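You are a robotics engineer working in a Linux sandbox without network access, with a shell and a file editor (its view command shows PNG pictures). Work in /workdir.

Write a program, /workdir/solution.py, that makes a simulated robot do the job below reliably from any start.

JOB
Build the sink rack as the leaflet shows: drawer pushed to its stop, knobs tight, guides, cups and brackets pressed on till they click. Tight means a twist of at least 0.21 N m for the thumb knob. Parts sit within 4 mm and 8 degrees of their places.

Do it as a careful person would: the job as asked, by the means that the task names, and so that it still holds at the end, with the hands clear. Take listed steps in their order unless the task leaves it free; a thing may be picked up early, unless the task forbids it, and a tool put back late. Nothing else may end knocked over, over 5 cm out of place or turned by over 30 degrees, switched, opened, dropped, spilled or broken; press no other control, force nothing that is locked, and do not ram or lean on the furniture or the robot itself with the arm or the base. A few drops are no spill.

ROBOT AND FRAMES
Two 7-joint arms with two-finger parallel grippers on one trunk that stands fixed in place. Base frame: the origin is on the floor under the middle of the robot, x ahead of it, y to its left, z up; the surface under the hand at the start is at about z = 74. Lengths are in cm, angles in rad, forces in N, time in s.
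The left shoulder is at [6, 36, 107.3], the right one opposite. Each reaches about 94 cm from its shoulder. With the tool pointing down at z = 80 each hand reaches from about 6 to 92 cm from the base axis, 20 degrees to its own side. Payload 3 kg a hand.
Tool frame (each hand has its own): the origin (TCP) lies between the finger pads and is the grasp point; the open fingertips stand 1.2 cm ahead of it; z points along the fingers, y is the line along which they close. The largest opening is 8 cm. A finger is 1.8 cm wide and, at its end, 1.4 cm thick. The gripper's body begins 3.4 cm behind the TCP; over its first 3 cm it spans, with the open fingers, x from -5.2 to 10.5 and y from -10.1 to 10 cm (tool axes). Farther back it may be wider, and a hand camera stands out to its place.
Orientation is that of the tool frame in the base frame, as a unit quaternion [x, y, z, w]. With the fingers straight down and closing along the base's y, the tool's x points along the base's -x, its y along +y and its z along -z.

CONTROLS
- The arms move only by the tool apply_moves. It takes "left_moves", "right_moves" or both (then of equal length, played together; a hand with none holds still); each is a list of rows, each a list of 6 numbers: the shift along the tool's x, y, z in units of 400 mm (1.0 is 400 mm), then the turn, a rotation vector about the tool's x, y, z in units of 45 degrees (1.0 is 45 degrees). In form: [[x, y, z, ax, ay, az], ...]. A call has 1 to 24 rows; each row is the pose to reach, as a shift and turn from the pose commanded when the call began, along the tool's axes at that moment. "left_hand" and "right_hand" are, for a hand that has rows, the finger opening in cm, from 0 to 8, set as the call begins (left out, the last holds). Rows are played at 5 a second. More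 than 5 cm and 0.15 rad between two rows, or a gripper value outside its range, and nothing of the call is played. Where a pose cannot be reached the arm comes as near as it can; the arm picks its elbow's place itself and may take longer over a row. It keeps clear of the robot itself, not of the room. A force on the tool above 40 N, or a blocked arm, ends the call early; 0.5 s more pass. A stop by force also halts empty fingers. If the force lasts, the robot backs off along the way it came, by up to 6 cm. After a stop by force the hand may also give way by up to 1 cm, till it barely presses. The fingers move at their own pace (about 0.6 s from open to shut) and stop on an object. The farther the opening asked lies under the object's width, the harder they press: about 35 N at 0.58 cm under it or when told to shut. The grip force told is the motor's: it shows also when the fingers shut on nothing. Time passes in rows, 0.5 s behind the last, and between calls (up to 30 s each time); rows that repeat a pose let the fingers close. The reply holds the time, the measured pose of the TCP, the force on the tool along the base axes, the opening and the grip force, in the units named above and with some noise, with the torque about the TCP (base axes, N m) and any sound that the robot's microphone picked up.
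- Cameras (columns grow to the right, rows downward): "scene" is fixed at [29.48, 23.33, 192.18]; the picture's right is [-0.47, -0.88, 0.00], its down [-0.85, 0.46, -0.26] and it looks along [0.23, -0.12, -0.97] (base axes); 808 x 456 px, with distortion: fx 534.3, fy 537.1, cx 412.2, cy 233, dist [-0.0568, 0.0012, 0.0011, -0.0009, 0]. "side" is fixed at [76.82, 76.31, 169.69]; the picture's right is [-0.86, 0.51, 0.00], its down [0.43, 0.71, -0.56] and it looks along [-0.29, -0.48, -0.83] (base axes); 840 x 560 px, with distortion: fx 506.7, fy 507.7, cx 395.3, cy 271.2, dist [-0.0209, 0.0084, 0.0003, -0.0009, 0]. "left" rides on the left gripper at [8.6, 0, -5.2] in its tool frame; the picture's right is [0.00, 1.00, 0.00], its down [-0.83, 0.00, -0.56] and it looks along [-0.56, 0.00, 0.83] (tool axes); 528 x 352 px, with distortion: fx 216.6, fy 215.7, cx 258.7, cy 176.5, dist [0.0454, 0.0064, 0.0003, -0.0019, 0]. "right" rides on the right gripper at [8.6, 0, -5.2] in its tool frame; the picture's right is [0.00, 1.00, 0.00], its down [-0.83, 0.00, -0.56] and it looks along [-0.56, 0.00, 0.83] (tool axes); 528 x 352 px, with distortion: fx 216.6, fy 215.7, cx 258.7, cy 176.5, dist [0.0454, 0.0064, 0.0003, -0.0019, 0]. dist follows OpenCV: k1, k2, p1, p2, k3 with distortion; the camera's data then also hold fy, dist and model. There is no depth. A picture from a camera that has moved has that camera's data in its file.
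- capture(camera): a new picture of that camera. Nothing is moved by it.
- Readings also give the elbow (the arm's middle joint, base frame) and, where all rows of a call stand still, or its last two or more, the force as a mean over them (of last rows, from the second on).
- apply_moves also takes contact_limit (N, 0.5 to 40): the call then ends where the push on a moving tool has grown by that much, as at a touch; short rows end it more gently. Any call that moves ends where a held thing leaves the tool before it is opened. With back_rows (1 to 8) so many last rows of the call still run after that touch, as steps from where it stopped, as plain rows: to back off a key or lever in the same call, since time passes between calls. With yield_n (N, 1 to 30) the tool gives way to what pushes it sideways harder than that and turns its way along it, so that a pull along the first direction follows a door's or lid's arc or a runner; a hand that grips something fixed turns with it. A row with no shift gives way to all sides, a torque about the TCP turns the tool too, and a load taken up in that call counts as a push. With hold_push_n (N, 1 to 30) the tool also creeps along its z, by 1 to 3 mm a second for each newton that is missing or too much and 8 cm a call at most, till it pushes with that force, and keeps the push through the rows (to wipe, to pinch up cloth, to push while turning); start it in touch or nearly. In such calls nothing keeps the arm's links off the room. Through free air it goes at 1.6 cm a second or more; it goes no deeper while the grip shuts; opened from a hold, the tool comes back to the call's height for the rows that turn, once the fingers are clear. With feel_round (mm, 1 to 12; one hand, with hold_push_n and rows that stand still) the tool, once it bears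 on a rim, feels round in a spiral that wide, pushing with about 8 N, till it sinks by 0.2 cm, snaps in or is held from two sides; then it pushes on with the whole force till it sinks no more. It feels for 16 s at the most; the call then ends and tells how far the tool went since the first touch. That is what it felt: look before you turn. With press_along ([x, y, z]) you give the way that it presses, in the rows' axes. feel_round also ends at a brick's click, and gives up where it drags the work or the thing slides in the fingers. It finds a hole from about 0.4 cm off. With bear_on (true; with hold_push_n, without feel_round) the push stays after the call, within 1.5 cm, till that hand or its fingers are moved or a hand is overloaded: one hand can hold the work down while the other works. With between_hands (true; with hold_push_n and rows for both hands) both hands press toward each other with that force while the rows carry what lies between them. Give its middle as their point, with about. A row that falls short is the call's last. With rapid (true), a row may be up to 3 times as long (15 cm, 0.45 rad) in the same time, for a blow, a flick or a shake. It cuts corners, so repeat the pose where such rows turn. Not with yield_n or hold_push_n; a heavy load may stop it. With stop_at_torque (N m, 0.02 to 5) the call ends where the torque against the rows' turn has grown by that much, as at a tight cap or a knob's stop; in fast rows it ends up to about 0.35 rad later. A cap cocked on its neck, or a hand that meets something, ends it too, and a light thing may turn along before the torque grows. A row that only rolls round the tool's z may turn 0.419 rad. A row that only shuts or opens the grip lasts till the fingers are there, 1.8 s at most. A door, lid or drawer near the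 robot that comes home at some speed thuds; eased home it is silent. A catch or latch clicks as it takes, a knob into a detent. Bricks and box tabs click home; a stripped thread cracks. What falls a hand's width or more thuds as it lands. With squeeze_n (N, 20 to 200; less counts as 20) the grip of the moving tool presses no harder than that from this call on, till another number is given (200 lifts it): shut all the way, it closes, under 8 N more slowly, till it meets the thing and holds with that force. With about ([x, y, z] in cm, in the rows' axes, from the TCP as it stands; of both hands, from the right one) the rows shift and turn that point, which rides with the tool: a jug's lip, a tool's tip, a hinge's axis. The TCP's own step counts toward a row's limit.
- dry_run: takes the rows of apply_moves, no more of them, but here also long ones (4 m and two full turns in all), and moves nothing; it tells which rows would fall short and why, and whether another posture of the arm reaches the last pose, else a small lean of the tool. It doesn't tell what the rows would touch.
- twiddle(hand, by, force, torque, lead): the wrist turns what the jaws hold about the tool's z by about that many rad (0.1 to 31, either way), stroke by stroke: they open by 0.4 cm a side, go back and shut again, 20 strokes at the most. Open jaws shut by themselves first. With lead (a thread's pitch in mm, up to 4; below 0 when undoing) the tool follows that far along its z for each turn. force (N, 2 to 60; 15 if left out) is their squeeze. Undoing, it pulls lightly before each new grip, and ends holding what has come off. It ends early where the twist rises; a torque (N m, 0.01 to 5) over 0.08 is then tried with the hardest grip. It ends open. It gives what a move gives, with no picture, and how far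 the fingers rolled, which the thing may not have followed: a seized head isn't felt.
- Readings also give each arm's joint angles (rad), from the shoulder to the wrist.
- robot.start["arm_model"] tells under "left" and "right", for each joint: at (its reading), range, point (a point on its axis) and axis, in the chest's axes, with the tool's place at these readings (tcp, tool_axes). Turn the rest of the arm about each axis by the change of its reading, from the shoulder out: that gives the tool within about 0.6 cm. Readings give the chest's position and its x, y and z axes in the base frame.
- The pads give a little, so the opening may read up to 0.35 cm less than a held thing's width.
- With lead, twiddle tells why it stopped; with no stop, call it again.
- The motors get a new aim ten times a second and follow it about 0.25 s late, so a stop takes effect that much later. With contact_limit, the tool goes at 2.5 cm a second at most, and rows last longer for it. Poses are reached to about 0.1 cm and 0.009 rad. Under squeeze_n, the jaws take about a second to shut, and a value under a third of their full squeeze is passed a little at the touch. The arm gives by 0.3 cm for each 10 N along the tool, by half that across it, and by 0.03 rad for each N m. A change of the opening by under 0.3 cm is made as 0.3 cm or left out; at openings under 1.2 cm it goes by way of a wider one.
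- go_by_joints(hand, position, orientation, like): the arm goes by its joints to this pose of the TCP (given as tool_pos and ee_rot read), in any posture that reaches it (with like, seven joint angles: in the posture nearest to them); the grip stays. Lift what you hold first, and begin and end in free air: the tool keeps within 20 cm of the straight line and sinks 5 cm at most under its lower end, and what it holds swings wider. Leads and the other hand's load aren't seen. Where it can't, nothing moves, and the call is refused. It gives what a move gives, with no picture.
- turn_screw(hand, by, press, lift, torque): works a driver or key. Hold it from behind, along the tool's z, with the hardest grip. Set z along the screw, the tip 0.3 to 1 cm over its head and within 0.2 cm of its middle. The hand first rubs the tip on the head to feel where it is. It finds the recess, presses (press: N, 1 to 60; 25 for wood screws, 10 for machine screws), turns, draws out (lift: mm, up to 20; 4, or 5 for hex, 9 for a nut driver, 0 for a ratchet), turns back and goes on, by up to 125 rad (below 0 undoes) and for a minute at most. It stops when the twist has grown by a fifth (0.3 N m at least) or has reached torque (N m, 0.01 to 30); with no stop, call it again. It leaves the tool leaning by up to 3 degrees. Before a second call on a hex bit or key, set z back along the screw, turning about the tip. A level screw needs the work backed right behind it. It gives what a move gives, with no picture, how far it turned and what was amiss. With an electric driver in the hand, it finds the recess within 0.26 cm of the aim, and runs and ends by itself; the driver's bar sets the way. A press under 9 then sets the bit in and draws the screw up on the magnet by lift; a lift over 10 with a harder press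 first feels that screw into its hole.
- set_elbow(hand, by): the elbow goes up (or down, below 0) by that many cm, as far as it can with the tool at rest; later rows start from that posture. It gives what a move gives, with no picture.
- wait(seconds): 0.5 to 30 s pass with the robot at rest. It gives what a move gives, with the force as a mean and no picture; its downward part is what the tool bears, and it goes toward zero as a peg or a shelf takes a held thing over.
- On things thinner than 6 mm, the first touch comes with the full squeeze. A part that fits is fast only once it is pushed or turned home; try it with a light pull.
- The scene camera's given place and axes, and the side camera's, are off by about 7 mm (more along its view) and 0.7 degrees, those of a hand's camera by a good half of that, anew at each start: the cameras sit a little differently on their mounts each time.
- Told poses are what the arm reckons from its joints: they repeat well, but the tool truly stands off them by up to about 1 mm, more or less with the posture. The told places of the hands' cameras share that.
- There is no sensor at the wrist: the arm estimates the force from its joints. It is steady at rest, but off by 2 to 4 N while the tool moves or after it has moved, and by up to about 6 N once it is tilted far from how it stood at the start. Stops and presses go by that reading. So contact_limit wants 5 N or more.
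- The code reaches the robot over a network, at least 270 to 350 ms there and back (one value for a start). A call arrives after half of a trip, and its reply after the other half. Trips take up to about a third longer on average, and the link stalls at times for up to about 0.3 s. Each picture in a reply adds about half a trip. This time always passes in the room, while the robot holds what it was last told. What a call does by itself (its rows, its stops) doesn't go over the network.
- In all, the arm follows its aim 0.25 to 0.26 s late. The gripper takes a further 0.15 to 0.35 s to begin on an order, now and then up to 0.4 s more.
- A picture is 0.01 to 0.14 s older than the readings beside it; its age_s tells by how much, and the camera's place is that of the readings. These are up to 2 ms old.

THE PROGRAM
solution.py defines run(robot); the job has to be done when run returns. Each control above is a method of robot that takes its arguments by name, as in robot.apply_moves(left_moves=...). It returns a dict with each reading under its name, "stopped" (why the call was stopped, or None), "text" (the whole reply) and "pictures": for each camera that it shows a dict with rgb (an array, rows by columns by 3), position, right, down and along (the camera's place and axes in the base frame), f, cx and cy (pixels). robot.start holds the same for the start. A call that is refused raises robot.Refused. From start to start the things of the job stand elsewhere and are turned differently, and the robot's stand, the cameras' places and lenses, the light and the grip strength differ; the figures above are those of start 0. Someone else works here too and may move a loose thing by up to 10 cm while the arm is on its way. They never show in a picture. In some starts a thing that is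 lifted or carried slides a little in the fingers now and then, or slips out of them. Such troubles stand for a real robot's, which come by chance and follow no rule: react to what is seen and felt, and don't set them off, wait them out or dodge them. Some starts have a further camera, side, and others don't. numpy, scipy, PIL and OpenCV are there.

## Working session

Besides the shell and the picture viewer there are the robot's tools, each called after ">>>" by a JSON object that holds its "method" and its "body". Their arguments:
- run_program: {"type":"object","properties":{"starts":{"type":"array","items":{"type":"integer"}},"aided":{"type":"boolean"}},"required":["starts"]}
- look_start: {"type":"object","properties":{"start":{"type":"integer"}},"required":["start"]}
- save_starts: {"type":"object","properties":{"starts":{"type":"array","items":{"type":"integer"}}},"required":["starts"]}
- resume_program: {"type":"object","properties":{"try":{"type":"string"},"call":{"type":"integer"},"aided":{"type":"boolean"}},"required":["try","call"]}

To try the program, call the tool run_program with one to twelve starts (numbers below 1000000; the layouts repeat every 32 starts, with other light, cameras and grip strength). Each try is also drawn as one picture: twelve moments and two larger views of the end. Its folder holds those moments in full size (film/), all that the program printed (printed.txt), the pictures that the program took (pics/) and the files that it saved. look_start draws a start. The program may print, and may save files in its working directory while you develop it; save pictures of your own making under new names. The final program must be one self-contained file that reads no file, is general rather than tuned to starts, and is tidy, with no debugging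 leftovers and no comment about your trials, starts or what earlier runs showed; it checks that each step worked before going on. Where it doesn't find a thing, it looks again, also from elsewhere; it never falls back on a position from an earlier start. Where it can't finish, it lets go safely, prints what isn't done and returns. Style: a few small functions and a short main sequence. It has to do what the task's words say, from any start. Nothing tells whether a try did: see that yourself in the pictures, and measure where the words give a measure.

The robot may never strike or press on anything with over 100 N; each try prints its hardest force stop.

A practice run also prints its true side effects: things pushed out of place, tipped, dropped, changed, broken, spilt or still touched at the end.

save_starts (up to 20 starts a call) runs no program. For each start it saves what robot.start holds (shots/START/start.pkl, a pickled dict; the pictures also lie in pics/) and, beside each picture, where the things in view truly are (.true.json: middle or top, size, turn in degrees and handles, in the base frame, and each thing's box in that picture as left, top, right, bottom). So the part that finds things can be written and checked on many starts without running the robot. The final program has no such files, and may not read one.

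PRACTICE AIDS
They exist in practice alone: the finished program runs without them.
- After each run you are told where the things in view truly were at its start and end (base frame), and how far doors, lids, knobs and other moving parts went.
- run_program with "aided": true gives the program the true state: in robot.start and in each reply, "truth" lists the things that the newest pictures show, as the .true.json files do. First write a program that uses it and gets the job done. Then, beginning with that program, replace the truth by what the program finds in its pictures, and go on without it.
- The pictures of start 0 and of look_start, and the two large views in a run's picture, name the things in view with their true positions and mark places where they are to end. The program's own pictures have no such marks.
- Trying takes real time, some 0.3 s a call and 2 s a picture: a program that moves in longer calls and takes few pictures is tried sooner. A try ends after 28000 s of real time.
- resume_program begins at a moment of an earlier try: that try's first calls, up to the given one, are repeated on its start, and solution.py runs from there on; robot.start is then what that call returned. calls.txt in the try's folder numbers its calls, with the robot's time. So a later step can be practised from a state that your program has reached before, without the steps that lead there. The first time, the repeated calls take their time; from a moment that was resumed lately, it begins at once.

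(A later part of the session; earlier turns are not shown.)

View /workdir/v/a.png

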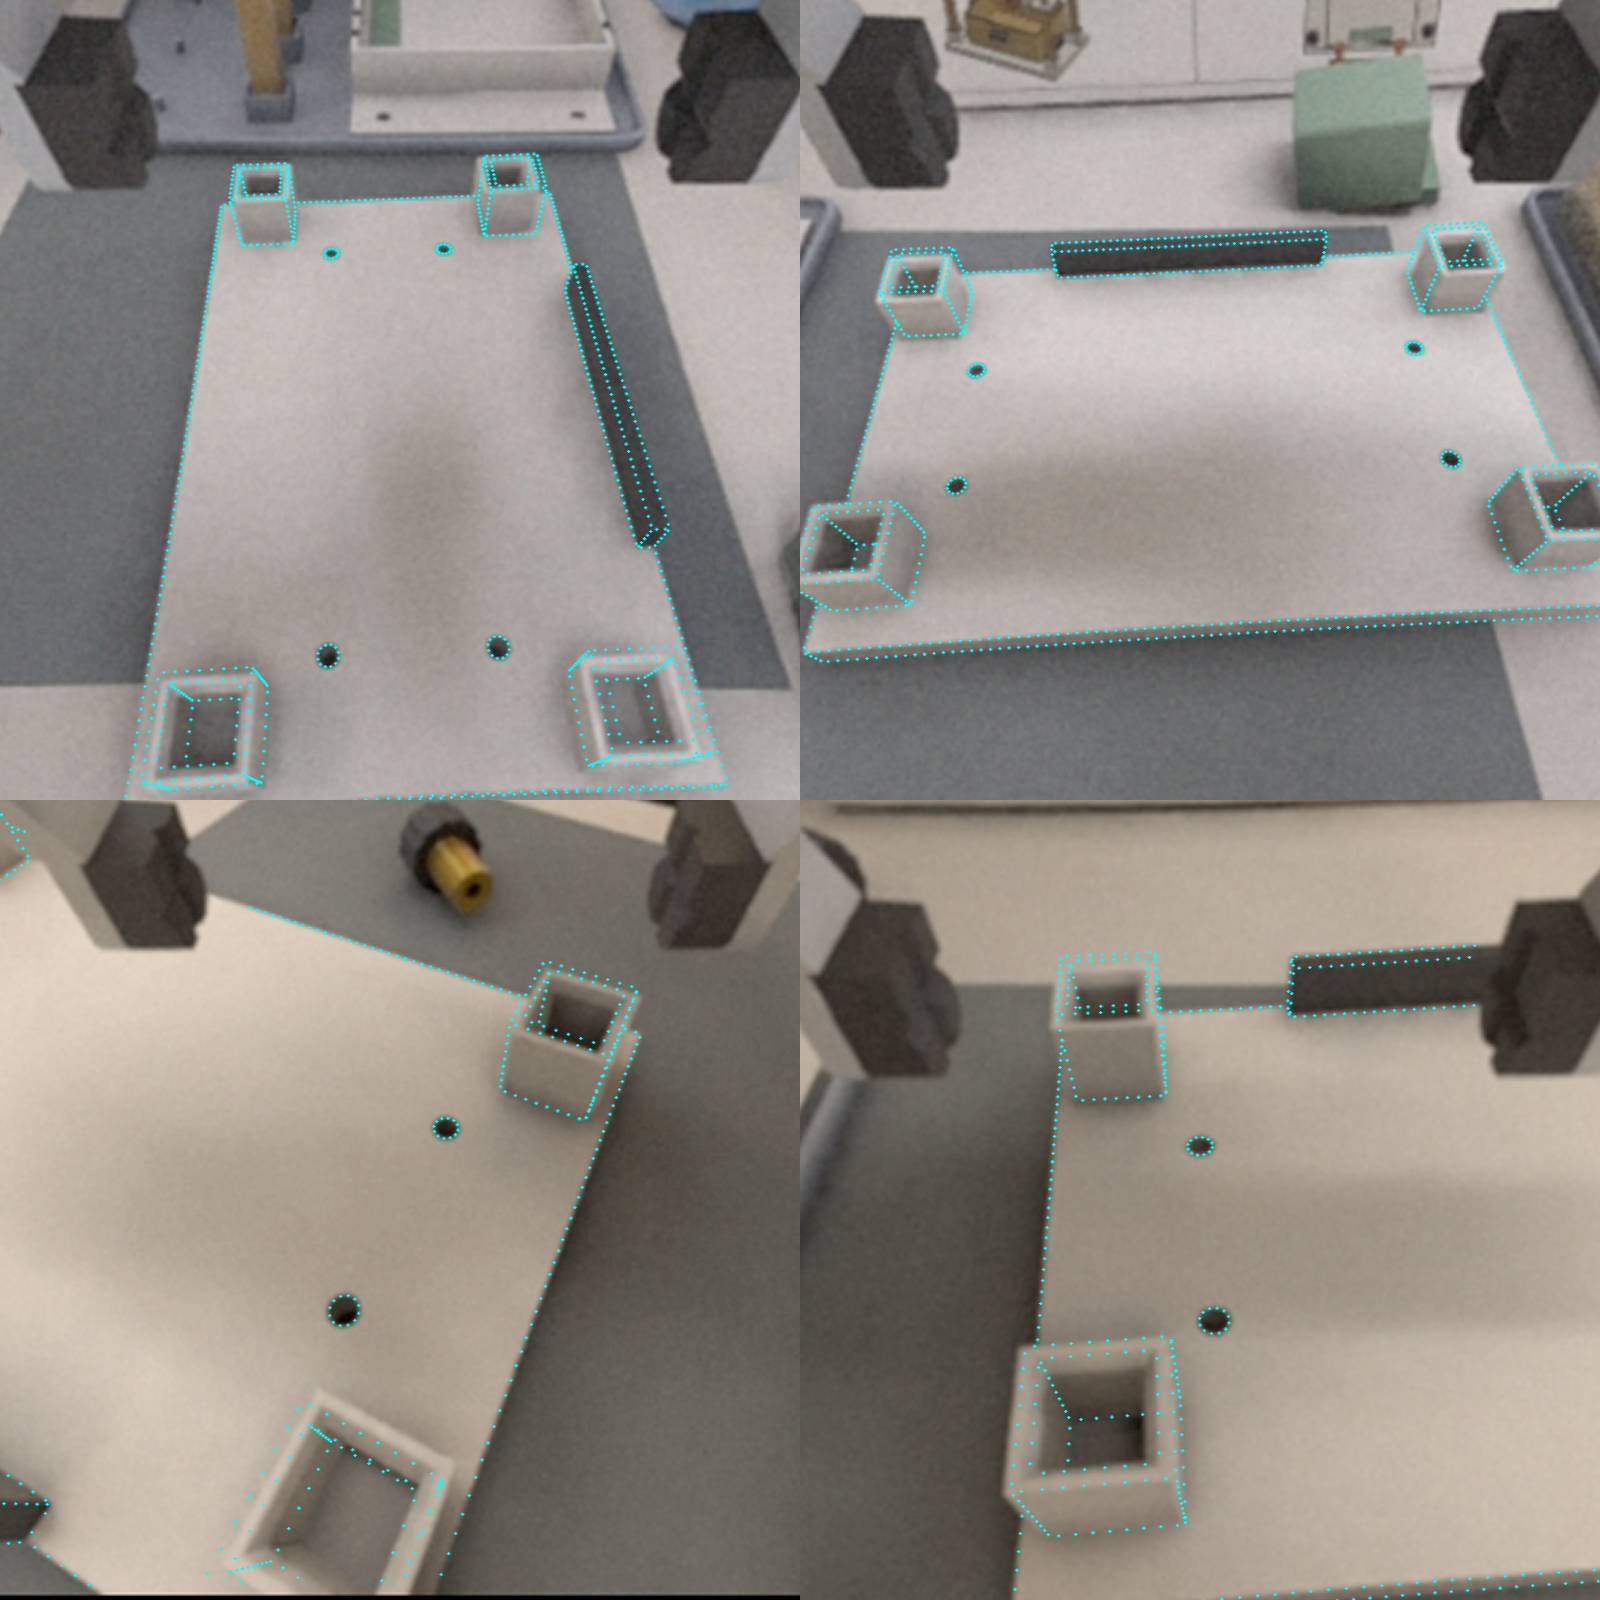

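```bash
cd /workdir; ls; ls dev src runs; cat src/a_geom.py
```

```text
dev
pics
runs
shots
solution.py
src
start0
v
dev:
cam.py
crop.py
devfit.py
e1.py
f1.py
models.py
mont.py
xlib.py

runs:
003_start5
004_start0
005_start0
006_start0
007_start0
008_start0
008_start1
008_start2
008_start3
009_start0
009_start2
010_start0
010_start2

src:
a_geom.py
import itertools

import cv2
import numpy as np
from scipy.spatial.transform import Rotation

# ---------------------------------------------------------------- geometry
# Lengths are in cm. A pose is a 4 x 4 matrix.

X, Y, Z = np.eye(3)


def unit(v):
    return v / np.linalg.norm(v, axis=-1, keepdims=True)


def shift(*v):
    pose = np.eye(4)
    pose[:3, 3] = np.ravel(v)
    return pose


def turn(axis, degrees):
    pose = np.eye(4)
    pose[:3, :3] = cv2.Rodrigues(unit(np.asarray(axis, float)) * np.radians(degrees))[0]
    return pose


def frame(origin, approach, closing):
    """Pose with its z along `approach` and its y along `closing`."""
    z = unit(np.asarray(approach, float))
    y = unit(closing - np.dot(closing, z) * z)
    pose = shift(origin)
    pose[:3, :3] = np.column_stack([np.cross(y, z), y, z])
    return pose


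def inv(pose):
    out = np.eye(4)
    out[:3, :3] = pose[:3, :3].T
    out[:3, 3] = -pose[:3, :3].T @ pose[:3, 3]
    return out


def carry(pose, points):
    return np.asarray(points, float) @ pose[:3, :3].T + pose[:3, 3]


def twist(pose):
    """Shift and rotation vector of a pose."""
    return np.r_[pose[:3, 3], Rotation.from_matrix(pose[:3, :3]).as_rotvec()]


def untwist(six):
    pose = shift(six[:3])
    pose[:3, :3] = cv2.Rodrigues(np.array(six[3:], float))[0]
    return pose


def gap(a, b):
    """Distance and angle (degrees) between two poses."""
    six = twist(inv(a) @ b)
    return np.linalg.norm(six[:3]), np.degrees(np.linalg.norm(six[3:]))


def circle(radius, a=0.0, b=0.0, sides=20):
    angles = np.arange(sides) * 2 * np.pi / sides
    return np.c_[a + radius * np.cos(angles), b + radius * np.sin(angles)]


def spaced(a, b, pitch):
    """Points at the middles of equal steps from a to b."""
    count = max(1, int(round(np.linalg.norm(b - a) / pitch)))
    return a + np.outer((np.arange(count) + 0.5) / count, b - a)


class Prism:
    """A convex outline drawn out along one axis; `curved` marks an outline that stands for a curve."""

    def __init__(self, outline, low, high, axis=2, curved=False, pose=np.eye(4)):
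        flat = np.array(outline, float)
        if cv2.contourArea(flat.astype(np.float32), oriented=True) < 0:
            flat = flat[::-1]
        count = len(flat)
        self.curved = curved
        rings = [np.roll(np.c_[flat, np.full(count, level)], axis + 1, axis=1) for level in sorted((low, high))]
        self.corners = carry(pose, np.vstack(rings))
        bottom, top = self.corners[:count], self.corners[count:]
        up = pose[:3, axis]
        sides = unit(np.cross(np.roll(bottom, -1, axis=0) - bottom, up))
        self.normals = np.vstack([sides, -up, up])
        self.offsets = np.r_[(sides * bottom).sum(1), -up @ bottom[0], up @ top[0]]
        self.edges = []
        for i in range(count):
            j = (i + 1) % count
            self.edges += [(bottom[i], bottom[j], sides[i], -up, False), (top[i], top[j], sides[i], up, False),
                           (bottom[j], top[j], sides[i], sides[j], curved)]


def box(xs, ys, zs, pose=np.eye(4)):
    return Prism([(xs[0], ys[0]), (xs[1], ys[0]), (xs[1], ys[1]), (xs[0], ys[1])], *zs, pose=pose)


def rod(radius, low, high, a=0.0, b=0.0, axis=2):
    return Prism(circle(radius, a, b), low, high, axis, curved=True)


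class Shape:
    """A union of prisms. `marks` are closed outlines on top faces, as (outline, height)."""

    def __init__(self, pieces, marks=(), pitch=0.3):
        self.pieces = pieces
        self.corners = np.vstack([piece.corners for piece in pieces])
        self.middle = (self.corners.min(0) + self.corners.max(0)) / 2
        self.radius = np.linalg.norm(self.corners - self.middle, axis=1).max()
        self.normals = np.vstack([piece.normals for piece in pieces])
        self.offsets = np.concatenate([piece.offsets for piece in pieces])
        self.firsts = np.cumsum([0] + [len(piece.offsets) for piece in pieces[:-1]])
        edges = [edge for piece in pieces for edge in piece.edges]
        solid_count = len(edges)
        for outline, height in marks:
            ring = np.c_[outline, np.full(len(outline), height)]
            edges += [(a, b, Z, Z, False) for a, b in zip(ring, np.roll(ring, -1, axis=0))]
        runs = [spaced(a, b, pitch) for a, b, *_ in edges]
        edge_of = np.repeat(np.arange(len(edges)), [len(run) for run in runs])
        points = np.vstack(runs)
        start, end, face_a, face_b, curved = (np.array(column)[edge_of] for column in zip(*edges))
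        along = unit(end - start)
        is_mark = edge_of >= solid_count
        keep = is_mark | np.where(curved, self.depth(points + 0.01 * face_a) > 0, self.is_crease(points, along, face_a))
        self.points, self.along, self.curved, self.is_mark = points[keep], along[keep], curved[keep], is_mark[keep]
        self.face_a, self.face_b = face_a[keep], face_b[keep]

    def depth(self, points):
        """About the distance from the surface, below zero inside."""
        return np.maximum.reduceat(points @ self.normals.T - self.offsets, self.firsts, axis=1).min(1)

    def is_crease(self, points, along, face):
        """Whether the union really has an edge there, not a seam in a flat face or inside it."""
        across = np.cross(along, face)
        angles = (np.arange(24) + 0.5) * np.pi / 12
        inside = sum(self.depth(points + 0.02 * (np.cos(a) * face + np.sin(a) * across)) < 1e-6 for a in angles)
        return (inside != 12) & (inside < 23)

    def hides(self, points, eye):
        """Whether the shape lies between each point and the eye."""
        near = points @ self.normals.T - self.offsets + 0.012
        slope = (eye @ self.normals.T - self.offsets + 0.012) - near
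        crossing = -near / np.where(np.abs(slope) < 1e-9, 1e-9, slope)
        enter = np.maximum.reduceat(np.where(slope < -1e-9, crossing, 0.0), self.firsts, axis=1)
        leave = np.minimum.reduceat(np.where(slope < -1e-9, 1.0, crossing), self.firsts, axis=1)
        return (enter < np.minimum(leave, 1.0)).any(1)

    def seen_from(self, eye):
        """Indices of the edge points that show from the eye."""
        to_eye = eye - self.points
        front_a, front_b = (to_eye * self.face_a).sum(1) > 0, (to_eye * self.face_b).sum(1) > 0
        index = np.flatnonzero(np.where(self.curved, front_a != front_b, front_a | front_b))
        return index[~self.hides(self.points[index], eye)]
```

```bash
cd /workdir; cat dev/devfit.py; cat dev/models.py; cat dev/f1.py; cat dev/xlib.py; cat dev/crop.py; cat dev/mont.py; cat dev/cam.py
```

```text
"""offline bundle with dimensions"""
import sys; sys.path.insert(0,'/workdir/src'); sys.path.insert(0,'/workdir/dev')
from a_geom import *
import json,glob
from crop import pics,grid
class V:
    def __init__(s,png):
        d=json.load(open(png[:-4]+'.json')); s.name=png; s.arm='left' if 'left' in png else 'right'
        s.rgb=cv2.imread(png)[:,:,::-1].copy(); s.img=cv2.GaussianBlur(s.rgb.astype(np.float32),(0,0),0.6)
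        R=np.array([d['right'],d['down'],d['along']]).T; u,_,vt=np.linalg.svd(R)
        s.told=shift(d['position']); s.told[:3,:3]=u@vt; s.fix=np.eye(4); s.own=np.eye(4)
        s.f=np.array([d['f'],d['fy']]); s.c=np.array([d['cx'],d['cy']]); s.D=d['dist']
    @property
    def pose(s): return s.told@s.fix@s.own
    def pix(s,q):
        n=q[:,:2]/q[:,2:]; r=(n**2).sum(1,keepdims=True); k1,k2,p1,p2,k3=s.D; x,y=n[:,:1],n[:,1:]
        return (n*(1+r*(k1+r*(k2+r*k3)))+np.c_[2*p1*x*y+p2*(r+2*x*x),p1*(r+2*y*y)+2*p2*x*y])*s.f+s.c
    def proj(s,P): return s.pix(carry(inv(s.pose),np.reshape(P,(-1,3))))
    def ray(s,uv):
        K=np.array([[s.f[0],0,s.c[0]],[0,s.f[1],s.c[1]],[0,0,1]])
        n=cv2.undistortPoints(np.array(uv,float).reshape(-1,1,2),K,np.array(s.D,float)).reshape(-1,2)
        return unit(np.c_[n,np.ones(len(n))]@s.pose[:3,:3].T)
    def onz(s,uv,z):
        d=s.ray(uv); p=s.pose[:3,3]; return p+d*((z-p[2])/d[:,2:])
def match(v,uv,nrm,L):
    s=np.arange(-L-1,L+1.01,0.5); tan=nrm[:,::-1]*[1,-1]
    prof=0
    for t in (-1.,0,1.):
        m=(uv[:,None]+s[None,:,None]*nrm[:,None]+t*tan[:,None]).astype(np.float32)
        prof=prof+cv2.remap(v.img,m[...,0],m[...,1],cv2.INTER_CUBIC,borderMode=cv2.BORDER_REPLICATE)/3
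    g=np.linalg.norm(prof[:,2:]-prof[:,:-2],axis=2); s=s[1:-1]
    pk=(g[:,1:-1]>=g[:,:-2])&(g[:,1:-1]>g[:,2:])
    sc=np.where(pk,g[:,1:-1]*np.exp(-0.5*(s[1:-1]/(0.6*L))**2),0); k=sc.argmax(1); i=np.arange(len(k))
    a,b,c=g[i,k],g[i,k+1],g[i,k+2]
    off=s[k+1]+0.25*(a-c)/np.minimum(a-2*b+c,-1e-6)
    st=np.where(sc[i,k]>0,b,0)
    return np.where(st>0,off,0),st
def samples(v,shape,pose,occ=()):
    eye=v.pose[:3,3]; i=shape.seen_from(carry(inv(pose),eye)); P=carry(pose,shape.points[i])
    q=carry(inv(v.pose),P); ok=q[:,2]>2
    for sh,po in occ: ok&=~sh.hides(carry(inv(po),P),carry(inv(po),eye))
    i,P,q=i[ok],P[ok],q[ok]
    uv=v.pix(q); t=v.proj(P+0.01*shape.along[i]@pose[:3,:3].T)-uv
    ok=(uv>3).all(1)&(uv<[524,348]).all(1)&(np.abs(q[:,:2]/q[:,2:])<1.5).all(1)
    if getattr(v,'mask',None) is not None:
        u=np.clip(uv.round().astype(int),0,[527,351]); ok&=~v.mask[u[:,1],u[:,0]]
    t=unit(t+1e-12); return i[ok],P[ok],uv[ok],(t[:,::-1]*[1,-1])[ok]
def finger_mask():
    m=np.zeros((352,528),np.uint8)
    cv2.fillPoly(m,[np.array([(55,352),(112,280),(118,242),(176,242),(182,305),(140,352)]),np.array([(375,352),(325,305),(330,242),(400,242),(410,285),(480,352)])],1)
    return m>0
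def bundle(items,views,Ls=(6,6,4,3,2,2,1.5,1.5),calib=True,own=None,verbose=True):
    """items: dict(make=fn(**dims)->Shape, dims={}, free=[names], pose, sig=6 prior sigmas, views=[..])"""
    arms=sorted({v.arm for v in views})
    for it in items: it.setdefault('dims',{}); it.setdefault('free',[]); it.setdefault('pose0',it['pose'].copy()); it['shape']=it['make'](**it['dims'])
    for L in Ls:
        cols={}; n=0
        for k,it in enumerate(items): cols[k]=n; n+=6
        for it in items:
            for f in it['free']:
                if (it['make'],f) not in cols: cols[it['make'],f]=n; n+=1
        for a in arms: cols[a]=n; n+=6
        for v in views: cols[v]=n; n+=6
        H=np.zeros((n,n)); b=np.zeros(n); stats=[]
        for k,it in enumerate(items):
            sh=it['shape']; dP={}
            for f in it['free']:
                s2=it['make'](**{**it['dims'],f:it['dims'][f]+0.002})
                from scipy.spatial import cKDTree
                d,j=cKDTree(np.c_[s2.points,s2.along*0.1]).query(np.c_[sh.points,sh.along*0.1])
                dP[f]=np.where(d[:,None]<0.01,(s2.points[j]-sh.points)/0.002,0)
            for v in it['views']:
                i,P,uv,nr=samples(v,sh,it['pose'],it.get('occ',()))
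                if len(i)<3: continue
                r,st=match(v,uv,nr,L); w=st**2/(st**2+12**2)/(1+(r/(0.35*L))**2)**2/0.5**2
                if 'mw' in it: w*=np.where(sh.is_mark[i],it['mw'],1)
                q=carry(inv(v.pose),P); gq=np.c_[nr*v.f/q[:,2:],-((nr*v.f*q[:,:2]).sum(1)/q[:,2]**2)]
                gw=gq@v.pose[:3,:3].T; go=gw@it['pose'][:3,:3]
                J=np.zeros((len(i),n)); J[:,cols[k]:cols[k]+6]=np.c_[gw,np.cross(P-it['pose'][:3,3],gw)]
                for f in it['free']: J[:,cols[it['make'],f]]=(go*dP[f][i]).sum(1)
                Jc=-np.c_[gq,np.cross(q,gq)]; J[:,cols[v.arm]:cols[v.arm]+6]=Jc; J[:,cols[v]:cols[v]+6]=Jc
                H+=J.T@(J*w[:,None]); b+=J.T@(w*r); stats.append(np.sqrt((w*r*r).sum()/(w.sum()+1e-9)))
            e=np.r_[it['pose'][:3,3]-it['pose0'][:3,3],twist(it['pose']@inv(it['pose0']))[3:]]; s=1/np.array(it.get('sig',[9,9,9,1,1,1]))**2
            c=cols[k]; H[c:c+6,c:c+6]+=np.diag(s); b[c:c+6]-=s*e
        for a in arms:
            c=cols[a]; s=1/np.array([.4]*3+[.008]*3)**2*(1 if calib else 1e9); H[c:c+6,c:c+6]+=np.diag(s)
            if calib: b[c:c+6]-=s*twist([v for v in views if v.arm==a][0].fix)
        for v in views:
            c=cols[v]; s=1/np.array([own or 1e-5]*3+[(own or 1e-5)/100]*3)**2; H[c:c+6,c:c+6]+=np.diag(s); b[c:c+6]-=s*twist(v.own)
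        d=np.linalg.solve(H+np.eye(n)*1,b)
        for k,it in enumerate(items):
            e=d[cols[k]:cols[k]+6]; p=it['pose'][:3,3]+e[:3]; it['pose']=untwist(e)@it['pose']; it['pose'][:3,3]=p
            if it['free']:
                it['dims']={**it['dims'],**{f:it['dims'][f]+d[cols[it['make'],f]] for f in it['free']}}; it['shape']=it['make'](**it['dims'])
        for v in views: v.fix=v.fix@untwist(d[cols[v.arm]:cols[v.arm]+6]); v.own=v.own@untwist(d[cols[v]:cols[v]+6])
    if verbose:
        print('rms',np.mean(stats).round(3))
        for a in arms: t=twist([v for v in views if v.arm==a][0].fix); print(a,t[:3].round(3),np.degrees(t[3:]).round(2))
        for it in items: print(it['make'].__name__,it['pose'][:3,3].round(2),Rotation.from_matrix(it['pose'][:3,:3]).as_euler('ZYX',degrees=True).round(2),{k:round(float(x),3) for k,x in it['dims'].items()})
def show(v,items,s=440,g=1.4,pad=1.15,focus=None,half=None,dots=True):
    it=items[0]; c=focus if focus is not None else carry(it['pose'],it['shape'].middle)
    uv0=v.proj(c)[0]; r=(half or it['shape'].radius*pad)*v.f[0]/carry(inv(v.pose),c)[2]; k=s/2/r
    M=np.array([[-k,0,s/2+k*uv0[0]],[0,-k,s/2+k*uv0[1]]]); im=cv2.warpAffine(v.rgb[:,:,::-1],M,(s,s),flags=cv2.INTER_CUBIC)
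    im=(255*(im/255.)**(1/g)).astype(np.uint8)
    for it in items if dots else ():
        i,P,uv,nr=samples(v,it['shape'],it['pose'],it.get('occ',()))
        for u in uv@M[:,:2].T+M[:,2]: cv2.circle(im,(int(u[0]*16),int(u[1]*16)),16,(255,255,0),-1,cv2.LINE_AA,4)
    return im
from devfit import *
def rect(x0,x1,y0,y1): return [(x0,y0),(x1,y0),(x1,y1),(x0,y1)]
def rrect(x0,x1,y0,y1,r,n=3):
    o=[]
    for k,(cx,cy) in enumerate(((x1-r,y1-r),(x0+r,y1-r),(x0+r,y0+r),(x1-r,y0+r))):
        for a in np.linspace(0,np.pi/2,n+1)+k*np.pi/2: o.append((cx+r*np.cos(a),cy+r*np.sin(a)))
    return o
def walls(x0,x1,y0,y1,t,zs,ty=None):
    ty=ty or t
    return [box((x0,x1),(y0,y0+ty),zs),box((x0,x1),(y1-ty,y1),zs),box((x0,x0+t),(y0+ty,y1-ty),zs),box((x1-t,x1),(y0+ty,y1-ty),zs)]
def base(t=1.2,su=10.9,sv=5.6,so=1.25,si=0.88,sh=3.8,hu=8.9,hv=2.7,hr=0.33,L=12.6,W=8.1,s0=7.3,s1=7.9,sl=5.5,st=2.4,oy=0.):
    p=[box((-L,L),(-W,W),(0,t)),box((-sl,sl),(s0,s1),(t,st))]; m=[]
    for a in (-1,1):
        for b in (-1,1):
            p+=walls(a*su-so,a*su+so,b*sv-so,b*sv+so,so-si,(t,sh)); m.append((circle(hr,a*hu,b*hv+oy,12),t))
    return Shape(p,m)
from models import *
np.set_printoptions(precision=3,suppress=True,linewidth=200)
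F=pics(6); vs=[V(F[i]) for i in (29,30,31,9,13,14,15,16,18,26,28)]
F2=pics('010_start2'); v2=[V(F2[i]) for i in (13,14,15,16,9,10,11)]
for v in vs+v2: v.mask=finger_mask()
d=dict(t=1.2,su=10.8,sv=5.8,so=1.25,si=0.88,sh=3.8,hu=9.0,hv=2.7,hr=0.33,L=12.6,W=8.1,s0=7.6,s1=8.1,sl=6,st=2.6,oy=0.)
it=dict(make=base,dims=d,pose=shift(57.7,16.5,74)@turn(Z,-87),views=vs[:3],sig=[.05,.05,.01,.001,.001,.01],mw=5)
bundle([it],vs,Ls=(8,8,6,6,4,4,3))
it['views']=vs
bundle([it],vs,Ls=(4,3,3))
it['free']=[k for k in d if k not in('L','sh')]
bundle([it],vs,Ls=(4,3,3,2,2,2,1.5,1.5),own=0.03)
for v in vs: print(twist(v.own)[:3])
it2=dict(make=base,dims=it['dims'],pose=shift(68.9,5.5,74)@turn(Z,-85),views=v2,sig=[.05,.05,.01,.001,.001,.01],mw=5)
bundle([it2],v2,Ls=(12,12,8,8,6,6,4,4,3,2))
it2['free']=it['free']; bundle([it2],v2,Ls=(2,2,2,1.5,1.5),own=0.03)
cv2.imwrite('../v/a.png',grid([show(v,[it],800,pad=1) for v in vs[:2]]+[show(v,[it2],800,focus=carry(it2['pose'],[-9,0,2]),half=9) for v in (v2[0],v2[2])],2))
import numpy as np, time, os
from scipy.spatial.transform import Rotation as Rot
DOWN=np.array([[-1.,0,0],[0,1,0],[0,0,-1]])
def rot(axis,deg):
    a=np.array({'x':[1,0,0],'y':[0,1,0],'z':[0,0,1]}[axis] if isinstance(axis,str) else axis,float)
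    return Rot.from_rotvec(a/np.linalg.norm(a)*np.radians(deg)).as_matrix()
CAM_P=np.array([8.6,0,-5.2]); CAM_R=np.array([[0,1,0],[-0.83,0,-0.56],[-0.56,0,0.83]]); CAM_R=CAM_R/np.linalg.norm(CAM_R,axis=1,keepdims=True)
class Arm:
    def __init__(s,robot,name):
        s.robot=robot; s.n=name; s.take(robot.start)
    def take(s,r):
        s.r=r; s.p=np.array(r[s.n+'_tool_pos'],float); s.R=Rot.from_quat(r[s.n+'_ee_rot']).as_matrix(); return r
    def rows(s,way,step=4.5,turn=0.14):
        out=[]; p,R=s.p,s.R
        for q,Q in way:
            q=np.array(q,float); rv=Rot.from_matrix(R.T@Q).as_rotvec()
            n=int(max(1,np.ceil(np.linalg.norm(q-p)/step),np.ceil(np.linalg.norm(rv)/turn)))
            for i in range(1,n+1): out.append((p+(q-p)*i/n,R@Rot.from_rotvec(rv*i/n).as_matrix()))
            p,R=q,Q
        return out
    def rel(s,poses):
        return [list(map(float,np.r_[s.R.T@(q-s.p)/40,Rot.from_matrix(s.R.T@Q).as_rotvec()/(np.pi/4)])) for q,Q in poses]
    def go(s,p=None,R=None,via=(),hand=None,step=4.5,hold=0,**kw):
        p=s.p if p is None else p; R=s.R if R is None else R
        poses=s.rows(list(via)+[(p,R)],step); poses+=[poses[-1]]*hold
        while poses:
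            a={s.n+'_moves':s.rel(poses[:20])}; poses=poses[20:]
            if hand is not None: a[s.n+'_hand']=hand
            r=s.take(s.robot.apply_moves(**a,**kw))
            if r['stopped']: print('STOP',r['stopped']); break
        return r
    def look_pose(s,target,R,dist):
        along=R@CAM_R[2]
        return np.array(target,float)-along*dist-R@CAM_P
    def snap(s): return s.robot.capture(camera=s.n)
def both(L,Rr,pl,Rl,pr,Rq,hold=0,**kw):
    a=L.rows([(pl,Rl)]); b=Rr.rows([(pr,Rq)]); n=max(len(a),len(b))+hold
    a+=[a[-1]]*(n-len(a)); b+=[b[-1]]*(n-len(b))
    while a:
        r=L.robot.apply_moves(left_moves=L.rel(a[:20]),right_moves=Rr.rel(b[:20]),**kw); a=a[20:]; b=b[20:]
        L.take(r); Rr.take(r)
        if r['stopped']: print('STOP',r['stopped']); break
    return r
import cv2,glob,numpy as np,sys
sys.path.insert(0,'/workdir/dev')
from cam import *
def pics(run,k=''):
    run=sorted(glob.glob('/workdir/runs/%03d_*'%run))[0] if isinstance(run,int) else '/workdir/runs/'+run
    return [f for f in sorted(glob.glob(run+'/pics/*%s.png'%k),key=lambda f:int(f.split('/')[-1].split('_')[0])) if '/000_' not in f]
def crop(c,P,half,s,g=1.3):
    u,v=c.proj(P); r=half*c.K[0,0]/((np.array(P)-c.p)@c.R[2])
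    k=s/(2*r); M=np.array([[-k,0,s/2+k*u],[0,-k,s/2+k*v]])
    im=cv2.warpAffine(c.rgb[:,:,::-1],M,(s,s),flags=cv2.INTER_CUBIC)
    return (255*(im/255.)**(1/g)).astype(np.uint8),M
def grid(ims,n):
    ims=list(ims)
    while len(ims)%n: ims.append(ims[0]*0)
    return np.vstack([np.hstack(ims[i:i+n]) for i in range(0,len(ims),n)])
import cv2,glob,numpy as np,sys,argparse
a=argparse.ArgumentParser(); a.add_argument('run'); a.add_argument('-i',default=':'); a.add_argument('-c',type=int,default=3); a.add_argument('-s',type=float,default=1); a.add_argument('-o',default='a'); a.add_argument('-f',action='store_true'); a.add_argument('-g',type=float,default=1.0); a.add_argument('-k',default='')
a=a.parse_args()
run=glob.glob('/workdir/runs/%03d_*'%int(a.run))[0]
fs=[f for f in sorted(glob.glob(run+'/pics/*%s.png'%a.k),key=lambda f:int(f.split('/')[-1].split('_')[0])) if '/000_' not in f]
idx=list(range(len(fs)))
if ':' in a.i: idx=eval('idx[%s]'%a.i)
else: idx=[idx[int(x)] for x in a.i.split(',')]
ims=[]
for i in idx:
    im=cv2.imread(fs[i])
    if im.shape[:2]!=(352,528): im=cv2.resize(im,(528,352),interpolation=cv2.INTER_AREA)
    elif a.f: im=im[::-1,::-1].copy()
    im=(255*(im/255.)**(1/a.g)).astype(np.uint8)
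    im=cv2.resize(im,None,fx=a.s,fy=a.s,interpolation=cv2.INTER_CUBIC)
    cv2.putText(im,'%d %s'%(i,fs[i].split('/')[-1][:-4]),(4,14),0,0.5,(0,255,255),1); ims.append(im)
while len(ims)%a.c: ims.append(ims[0]*0)
cv2.imwrite('/workdir/v/%s.png'%a.o,np.vstack([np.hstack(ims[i:i+a.c]) for i in range(0,len(ims),a.c)])); print(len(fs))
import json, numpy as np, cv2
class Cam:
    def __init__(s, d):
        s.p=np.array(d['position'],float)
        R=np.array([d['right'],d['down'],d['along']],float)
        u,_,vt=np.linalg.svd(R); s.R=u@vt
        s.K=np.array([[d['f'],0,d['cx']],[0,d.get('fy',d['f']),d['cy']],[0,0,1.]])
        s.D=np.array(d.get('dist',[0]*5),float)
        s.rgb=d.get('rgb')
    def proj(s,P):
        P=np.asarray(P,float); q=(P.reshape(-1,3)-s.p)@s.R.T
        uv,_=cv2.projectPoints(q,np.zeros(3),np.zeros(3),s.K,s.D)
        return uv.reshape(P.shape[:-1]+(2,))
    def ray(s,uv):
        uv=np.asarray(uv,float)
        n=cv2.undistortPoints(uv.reshape(-1,1,2),s.K,s.D).reshape(-1,2)
        d=np.c_[n,np.ones(len(n))]@s.R
        d/=np.linalg.norm(d,axis=1,keepdims=True)
        return d.reshape(uv.shape[:-1]+(3,))
    def onz(s,uv,z):
        d=s.ray(uv); return s.p+d*((z-s.p[2])/d[...,2])[...,None]
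def load(png):
    d=json.load(open(png[:-4]+'.json')); d['rgb']=cv2.imread(png)[:,:,::-1].copy(); return Cam(d)
def tri(obs):
    A=np.zeros((3,3)); b=np.zeros(3)
    for c,uv in obs:
        d=c.ray(uv); M=np.eye(3)-np.outer(d,d); A+=M; b+=M@c.p
    return np.linalg.solve(A,b)
```

View /workdir/start0/pics/000_scene.png

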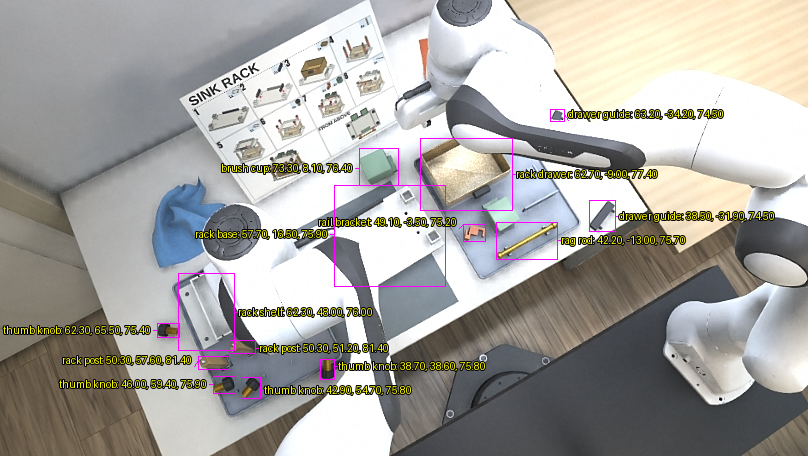

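View /workdir/start0/pics/000_side.png

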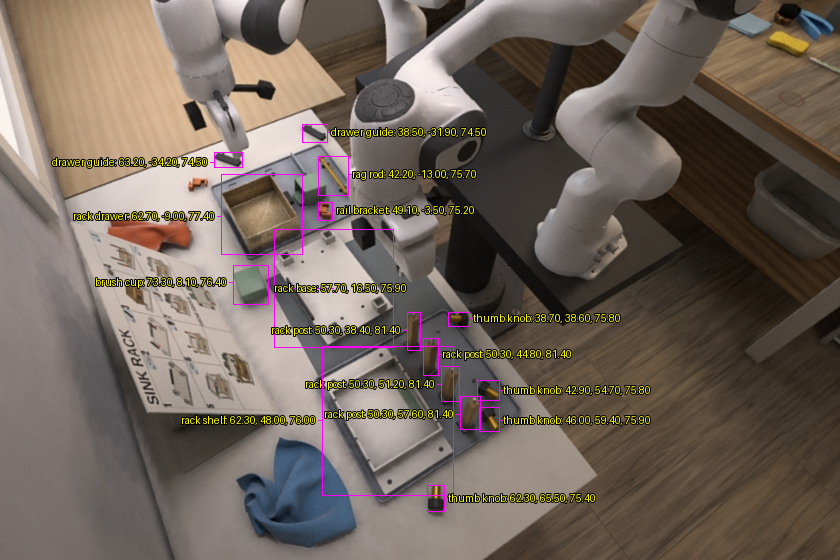

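```bash
cd /workdir; cat start0/pics/000_scene.true.json 2>/dev/null | head -60; ls start0/pics shots/0 shots/0/pics; head -c 2500 shots/0/pics/000_scene.true.json; head -40 v/all_truth.txt
```

```text
shots/0:
pics
start.pkl

shots/0/pics:
000_left.json
000_left.png
000_left.true.json
000_right.json
000_right.png
000_right.true.json
000_scene.json
000_scene.png
000_scene.true.json
000_side.json
000_side.png
000_side.true.json

start0/pics:
000_left.json
000_left.png
000_right.json
000_right.png
000_scene.json
000_scene.png
000_side.json
000_side.png
{"time_s": 0.0, "things": [{"name": "rack base", "centre": [57.7, 16.5, 75.9], "size": [25.2, 16.2, 3.8], "yaw": -87.0, "tilt": 0, "foot_top_z": [74.0, 77.8], "box": [334, 185, 445, 286]}, {"name": "rack drawer", "centre": [62.7, -9.0, 77.4], "size": [16.5, 14.6, 6.0], "yaw": -90.0, "tilt": 0, "foot_top_z": [74.4, 80.4], "box": [420, 138, 512, 210]}, {"name": "rack post", "centre": [50.3, 57.6, 81.4], "size": [1.6, 1.6, 14.1], "yaw": -90.0, "tilt": 0, "foot_top_z": [74.4, 88.5], "box": [198, 356, 229, 369]}, {"name": "rack post", "centre": [50.3, 51.2, 81.4], "size": [1.6, 1.6, 14.1], "yaw": -90.0, "tilt": 0, "foot_top_z": [74.4, 88.5], "box": [229, 340, 255, 353]}, {"name": "rack post", "centre": [50.3, 44.8, 81.4], "size": [1.6, 1.6, 14.1], "yaw": -90.0, "tilt": 0, "foot_top_z": [74.4, 88.5]}, {"name": "rack post", "centre": [50.3, 38.4, 81.4], "size": [1.6, 1.6, 14.1], "yaw": -90.0, "tilt": 0, "foot_top_z": [74.4, 88.5]}, {"name": "rack shelf", "centre": [62.3, 48.0, 76.0], "size": [25.0, 14.6, 3.2], "yaw": -90.0, "tilt": 0, "foot_top_z": [74.4, 77.6], "box": [178, 273, 234, 350]}, {"name": "rag rod", "centre": [42.2, -13.0, 75.7], "size": [15.4, 1.5, 1.5], "yaw": -90.0, "tilt": 9, "foot_top_z": [74.8, 76.6], "box": [496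, 222, 557, 259]}, {"name": "drawer guide", "centre": [63.2, -34.2, 74.5], "size": [1.0, 7.6, 2.8], "yaw": 34.0, "tilt": 90, "foot_top_z": [74.0, 75.0], "box": [550, 109, 564, 121]}, {"name": "drawer guide", "centre": [38.5, -31.9, 74.5], "size": [1.0, 7.6, 2.8], "yaw": 21.0, "tilt": 90, "foot_top_z": [74.0, 75.0], "box": [589, 200, 615, 231]}, {"name": "thumb knob", "centre": [62.3, 65.5, 75.4], "size": [2.8, 2.8, 3.8], "yaw": 144.0, "tilt": 90, "foot_top_z": [73.7, 77.1], "box": [157, 323, 179, 337]}, {"name": "thumb knob", "centre": [46.0, 59.4, 75.9], "size": [2.8, 2.8, 3.8], "yaw": -95.0, "tilt": 92, "foot_top_z": [74.4, 77.3], "box": [213, 376, 235, 393]}, {"name": "thumb knob", "centre": [42.9, 54.7, 75.8], "size": [2.8, 2.8, 3.8], "yaw": -156.0, "tilt": 90, "foot_top_z": [73.9, 77.7], "box": [241, 377, 260, 398]}, {"name": "thumb knob", "centre": [38.7, 38.6, 75.8], "size": [2.8, 2.8, 3.8], "yaw": 159.0, "tilt": 103, "foot_top_z": [74.0, 77.6], "box": [320, 359, 334, 379]}, {"name": "brush cup", "centre": [73.3, 8.1, 76.4], "size": [5.6, 5.4, 7.0], "yaw": -6.0, "tilt": 81, "foot_top_z": [73.2, 79.7], "box": [359, 148, 398, 185]}, {"name": "rail bracket", "centre": [49.1, -3.5, 75.2], "size": [1.8, 4.3, 3.4], "yaw": -130.0, "tilt"scene 16 ['rack base', 'rack drawer', 'rack post', 'rack post', 'rack post', 'rack post', 'rack shelf', 'rag rod', 'drawer guide', 'drawer guide', 'thumb knob', 'thumb knob', 'thumb knob', 'thumb knob', 'brush cup', 'rail bracket']
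side 16 ['rack base', 'rack drawer', 'rack post', 'rack post', 'rack post', 'rack post', 'rack shelf', 'rag rod', 'drawer guide', 'drawer guide', 'thumb knob', 'thumb knob', 'thumb knob', 'thumb knob', 'brush cup', 'rail bracket']
left 16 ['rack base', 'rack drawer', 'rack post', 'rack post', 'rack post', 'rack post', 'rack shelf', 'rag rod', 'drawer guide', 'drawer guide', 'thumb knob', 'thumb knob', 'thumb knob', 'thumb knob', 'brush cup', 'rail bracket']
right 16 ['rack base', 'rack drawer', 'rack post', 'rack post', 'rack post', 'rack post', 'rack shelf', 'rag rod', 'drawer guide', 'drawer guide', 'thumb knob', 'thumb knob', 'thumb knob', 'thumb knob', 'brush cup', 'rail bracket']
== 0 16
   rack base     [57.7, 16.5, 75.9] -87.0 0 
   rack drawer   [62.7, -9.0, 77.4] -90.0 0 
   rack shelf    [62.3, 48.0, 76.0] -90.0 0 
   rag rod       [42.2, -13.0, 75.7] -90.0 9 
   drawer guide  [63.2, -34.2, 74.5] 34.0 90 
   drawer guide  [38.5, -31.9, 74.5] 21.0 90 
   thumb knob    [62.3, 65.5, 75.4] 144.0 90 
   thumb knob    [46.0, 59.4, 75.9] -95.0 92 
   thumb knob    [42.9, 54.7, 75.8] -156.0 90 
   thumb knob    [38.7, 38.6, 75.8] 159.0 103 
   brush cup     [73.3, 8.1, 76.4] -6.0 81 
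   rail bracket  [49.1, -3.5, 75.2] -130.0 90 
== 1 16
   rack base     [55.1, 2.6, 75.9] -95.0 0 
   rack drawer   [57.7, -24.0, 77.4] -90.0 0 
   rack shelf    [57.3, 33.0, 76.0] -90.0 0 
   rag rod       [44.6, -36.0, 75.4] -88.0 11 
   drawer guide  [70.0, -32.7, 74.5] -35.0 90 
   drawer guide  [70.9, -23.0, 74.5] 157.0 90 
   thumb knob    [31.5, 30.9, 75.4] 179.0 90 
   thumb knob    [41.6, 55.9, 75.4] 79.0 90 
   thumb knob    [42.3, 41.9, 75.8] -30.0 90 
   thumb knob    [36.4, 4.2, 75.4] -33.0 90 
   brush cup     [38.8, -9.7, 76.4] 150.0 81 
   rail bracket  [51.6, -43.4, 74.8] 147.0 90 
== 2 16
   rack base     [68.9, 5.5, 75.9] -85.0 0 
   rack drawer   [72.7, -19.0, 77.4] -90.0 0 
   rack shelf    [72.3, 38.0, 76.0] -90.0 0 
   rag rod       [46.7, -14.1, 74.8] 87.0 151 
   drawer guide  [58.6, -44.9, 74.5] 46.0 90 
   drawer guide  [73.3, -44.9, 74.5] 110.0 90 
   thumb knob    [64.8, 60.6, 75.4] 79.0 90 
   thumb knob    [52.3, 46.8, 75.8] -177.0 90 
   thumb knob    [84.2, 29.1, 75.4] 148.0 90 
```

```bash
cd /workdir; ls v; ls runs/005_start0/pics | head -50
```

```text
a.png
all_truth.txt
b.png
c.png
sc0.png
sc1.png
sc2.png
sc3.png
000_left.json
000_left.png
000_right.json
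000_right.png
000_scene.json
000_scene.png
000_side.json
000_side.png
005_left.json
005_left.png
007_left.json
007_left.png
010_left.json
010_left.png
012_left.json
012_left.png
015_left.json
015_left.png
017_left.json
017_left.png
019_left.json
019_left.png
022_left.json
022_left.png
024_left.json
024_left.png
```

```bash
cd /workdir; python dev/mont.py 5 -c 3 -s 1.0 -f -o a
```

```text
9
```

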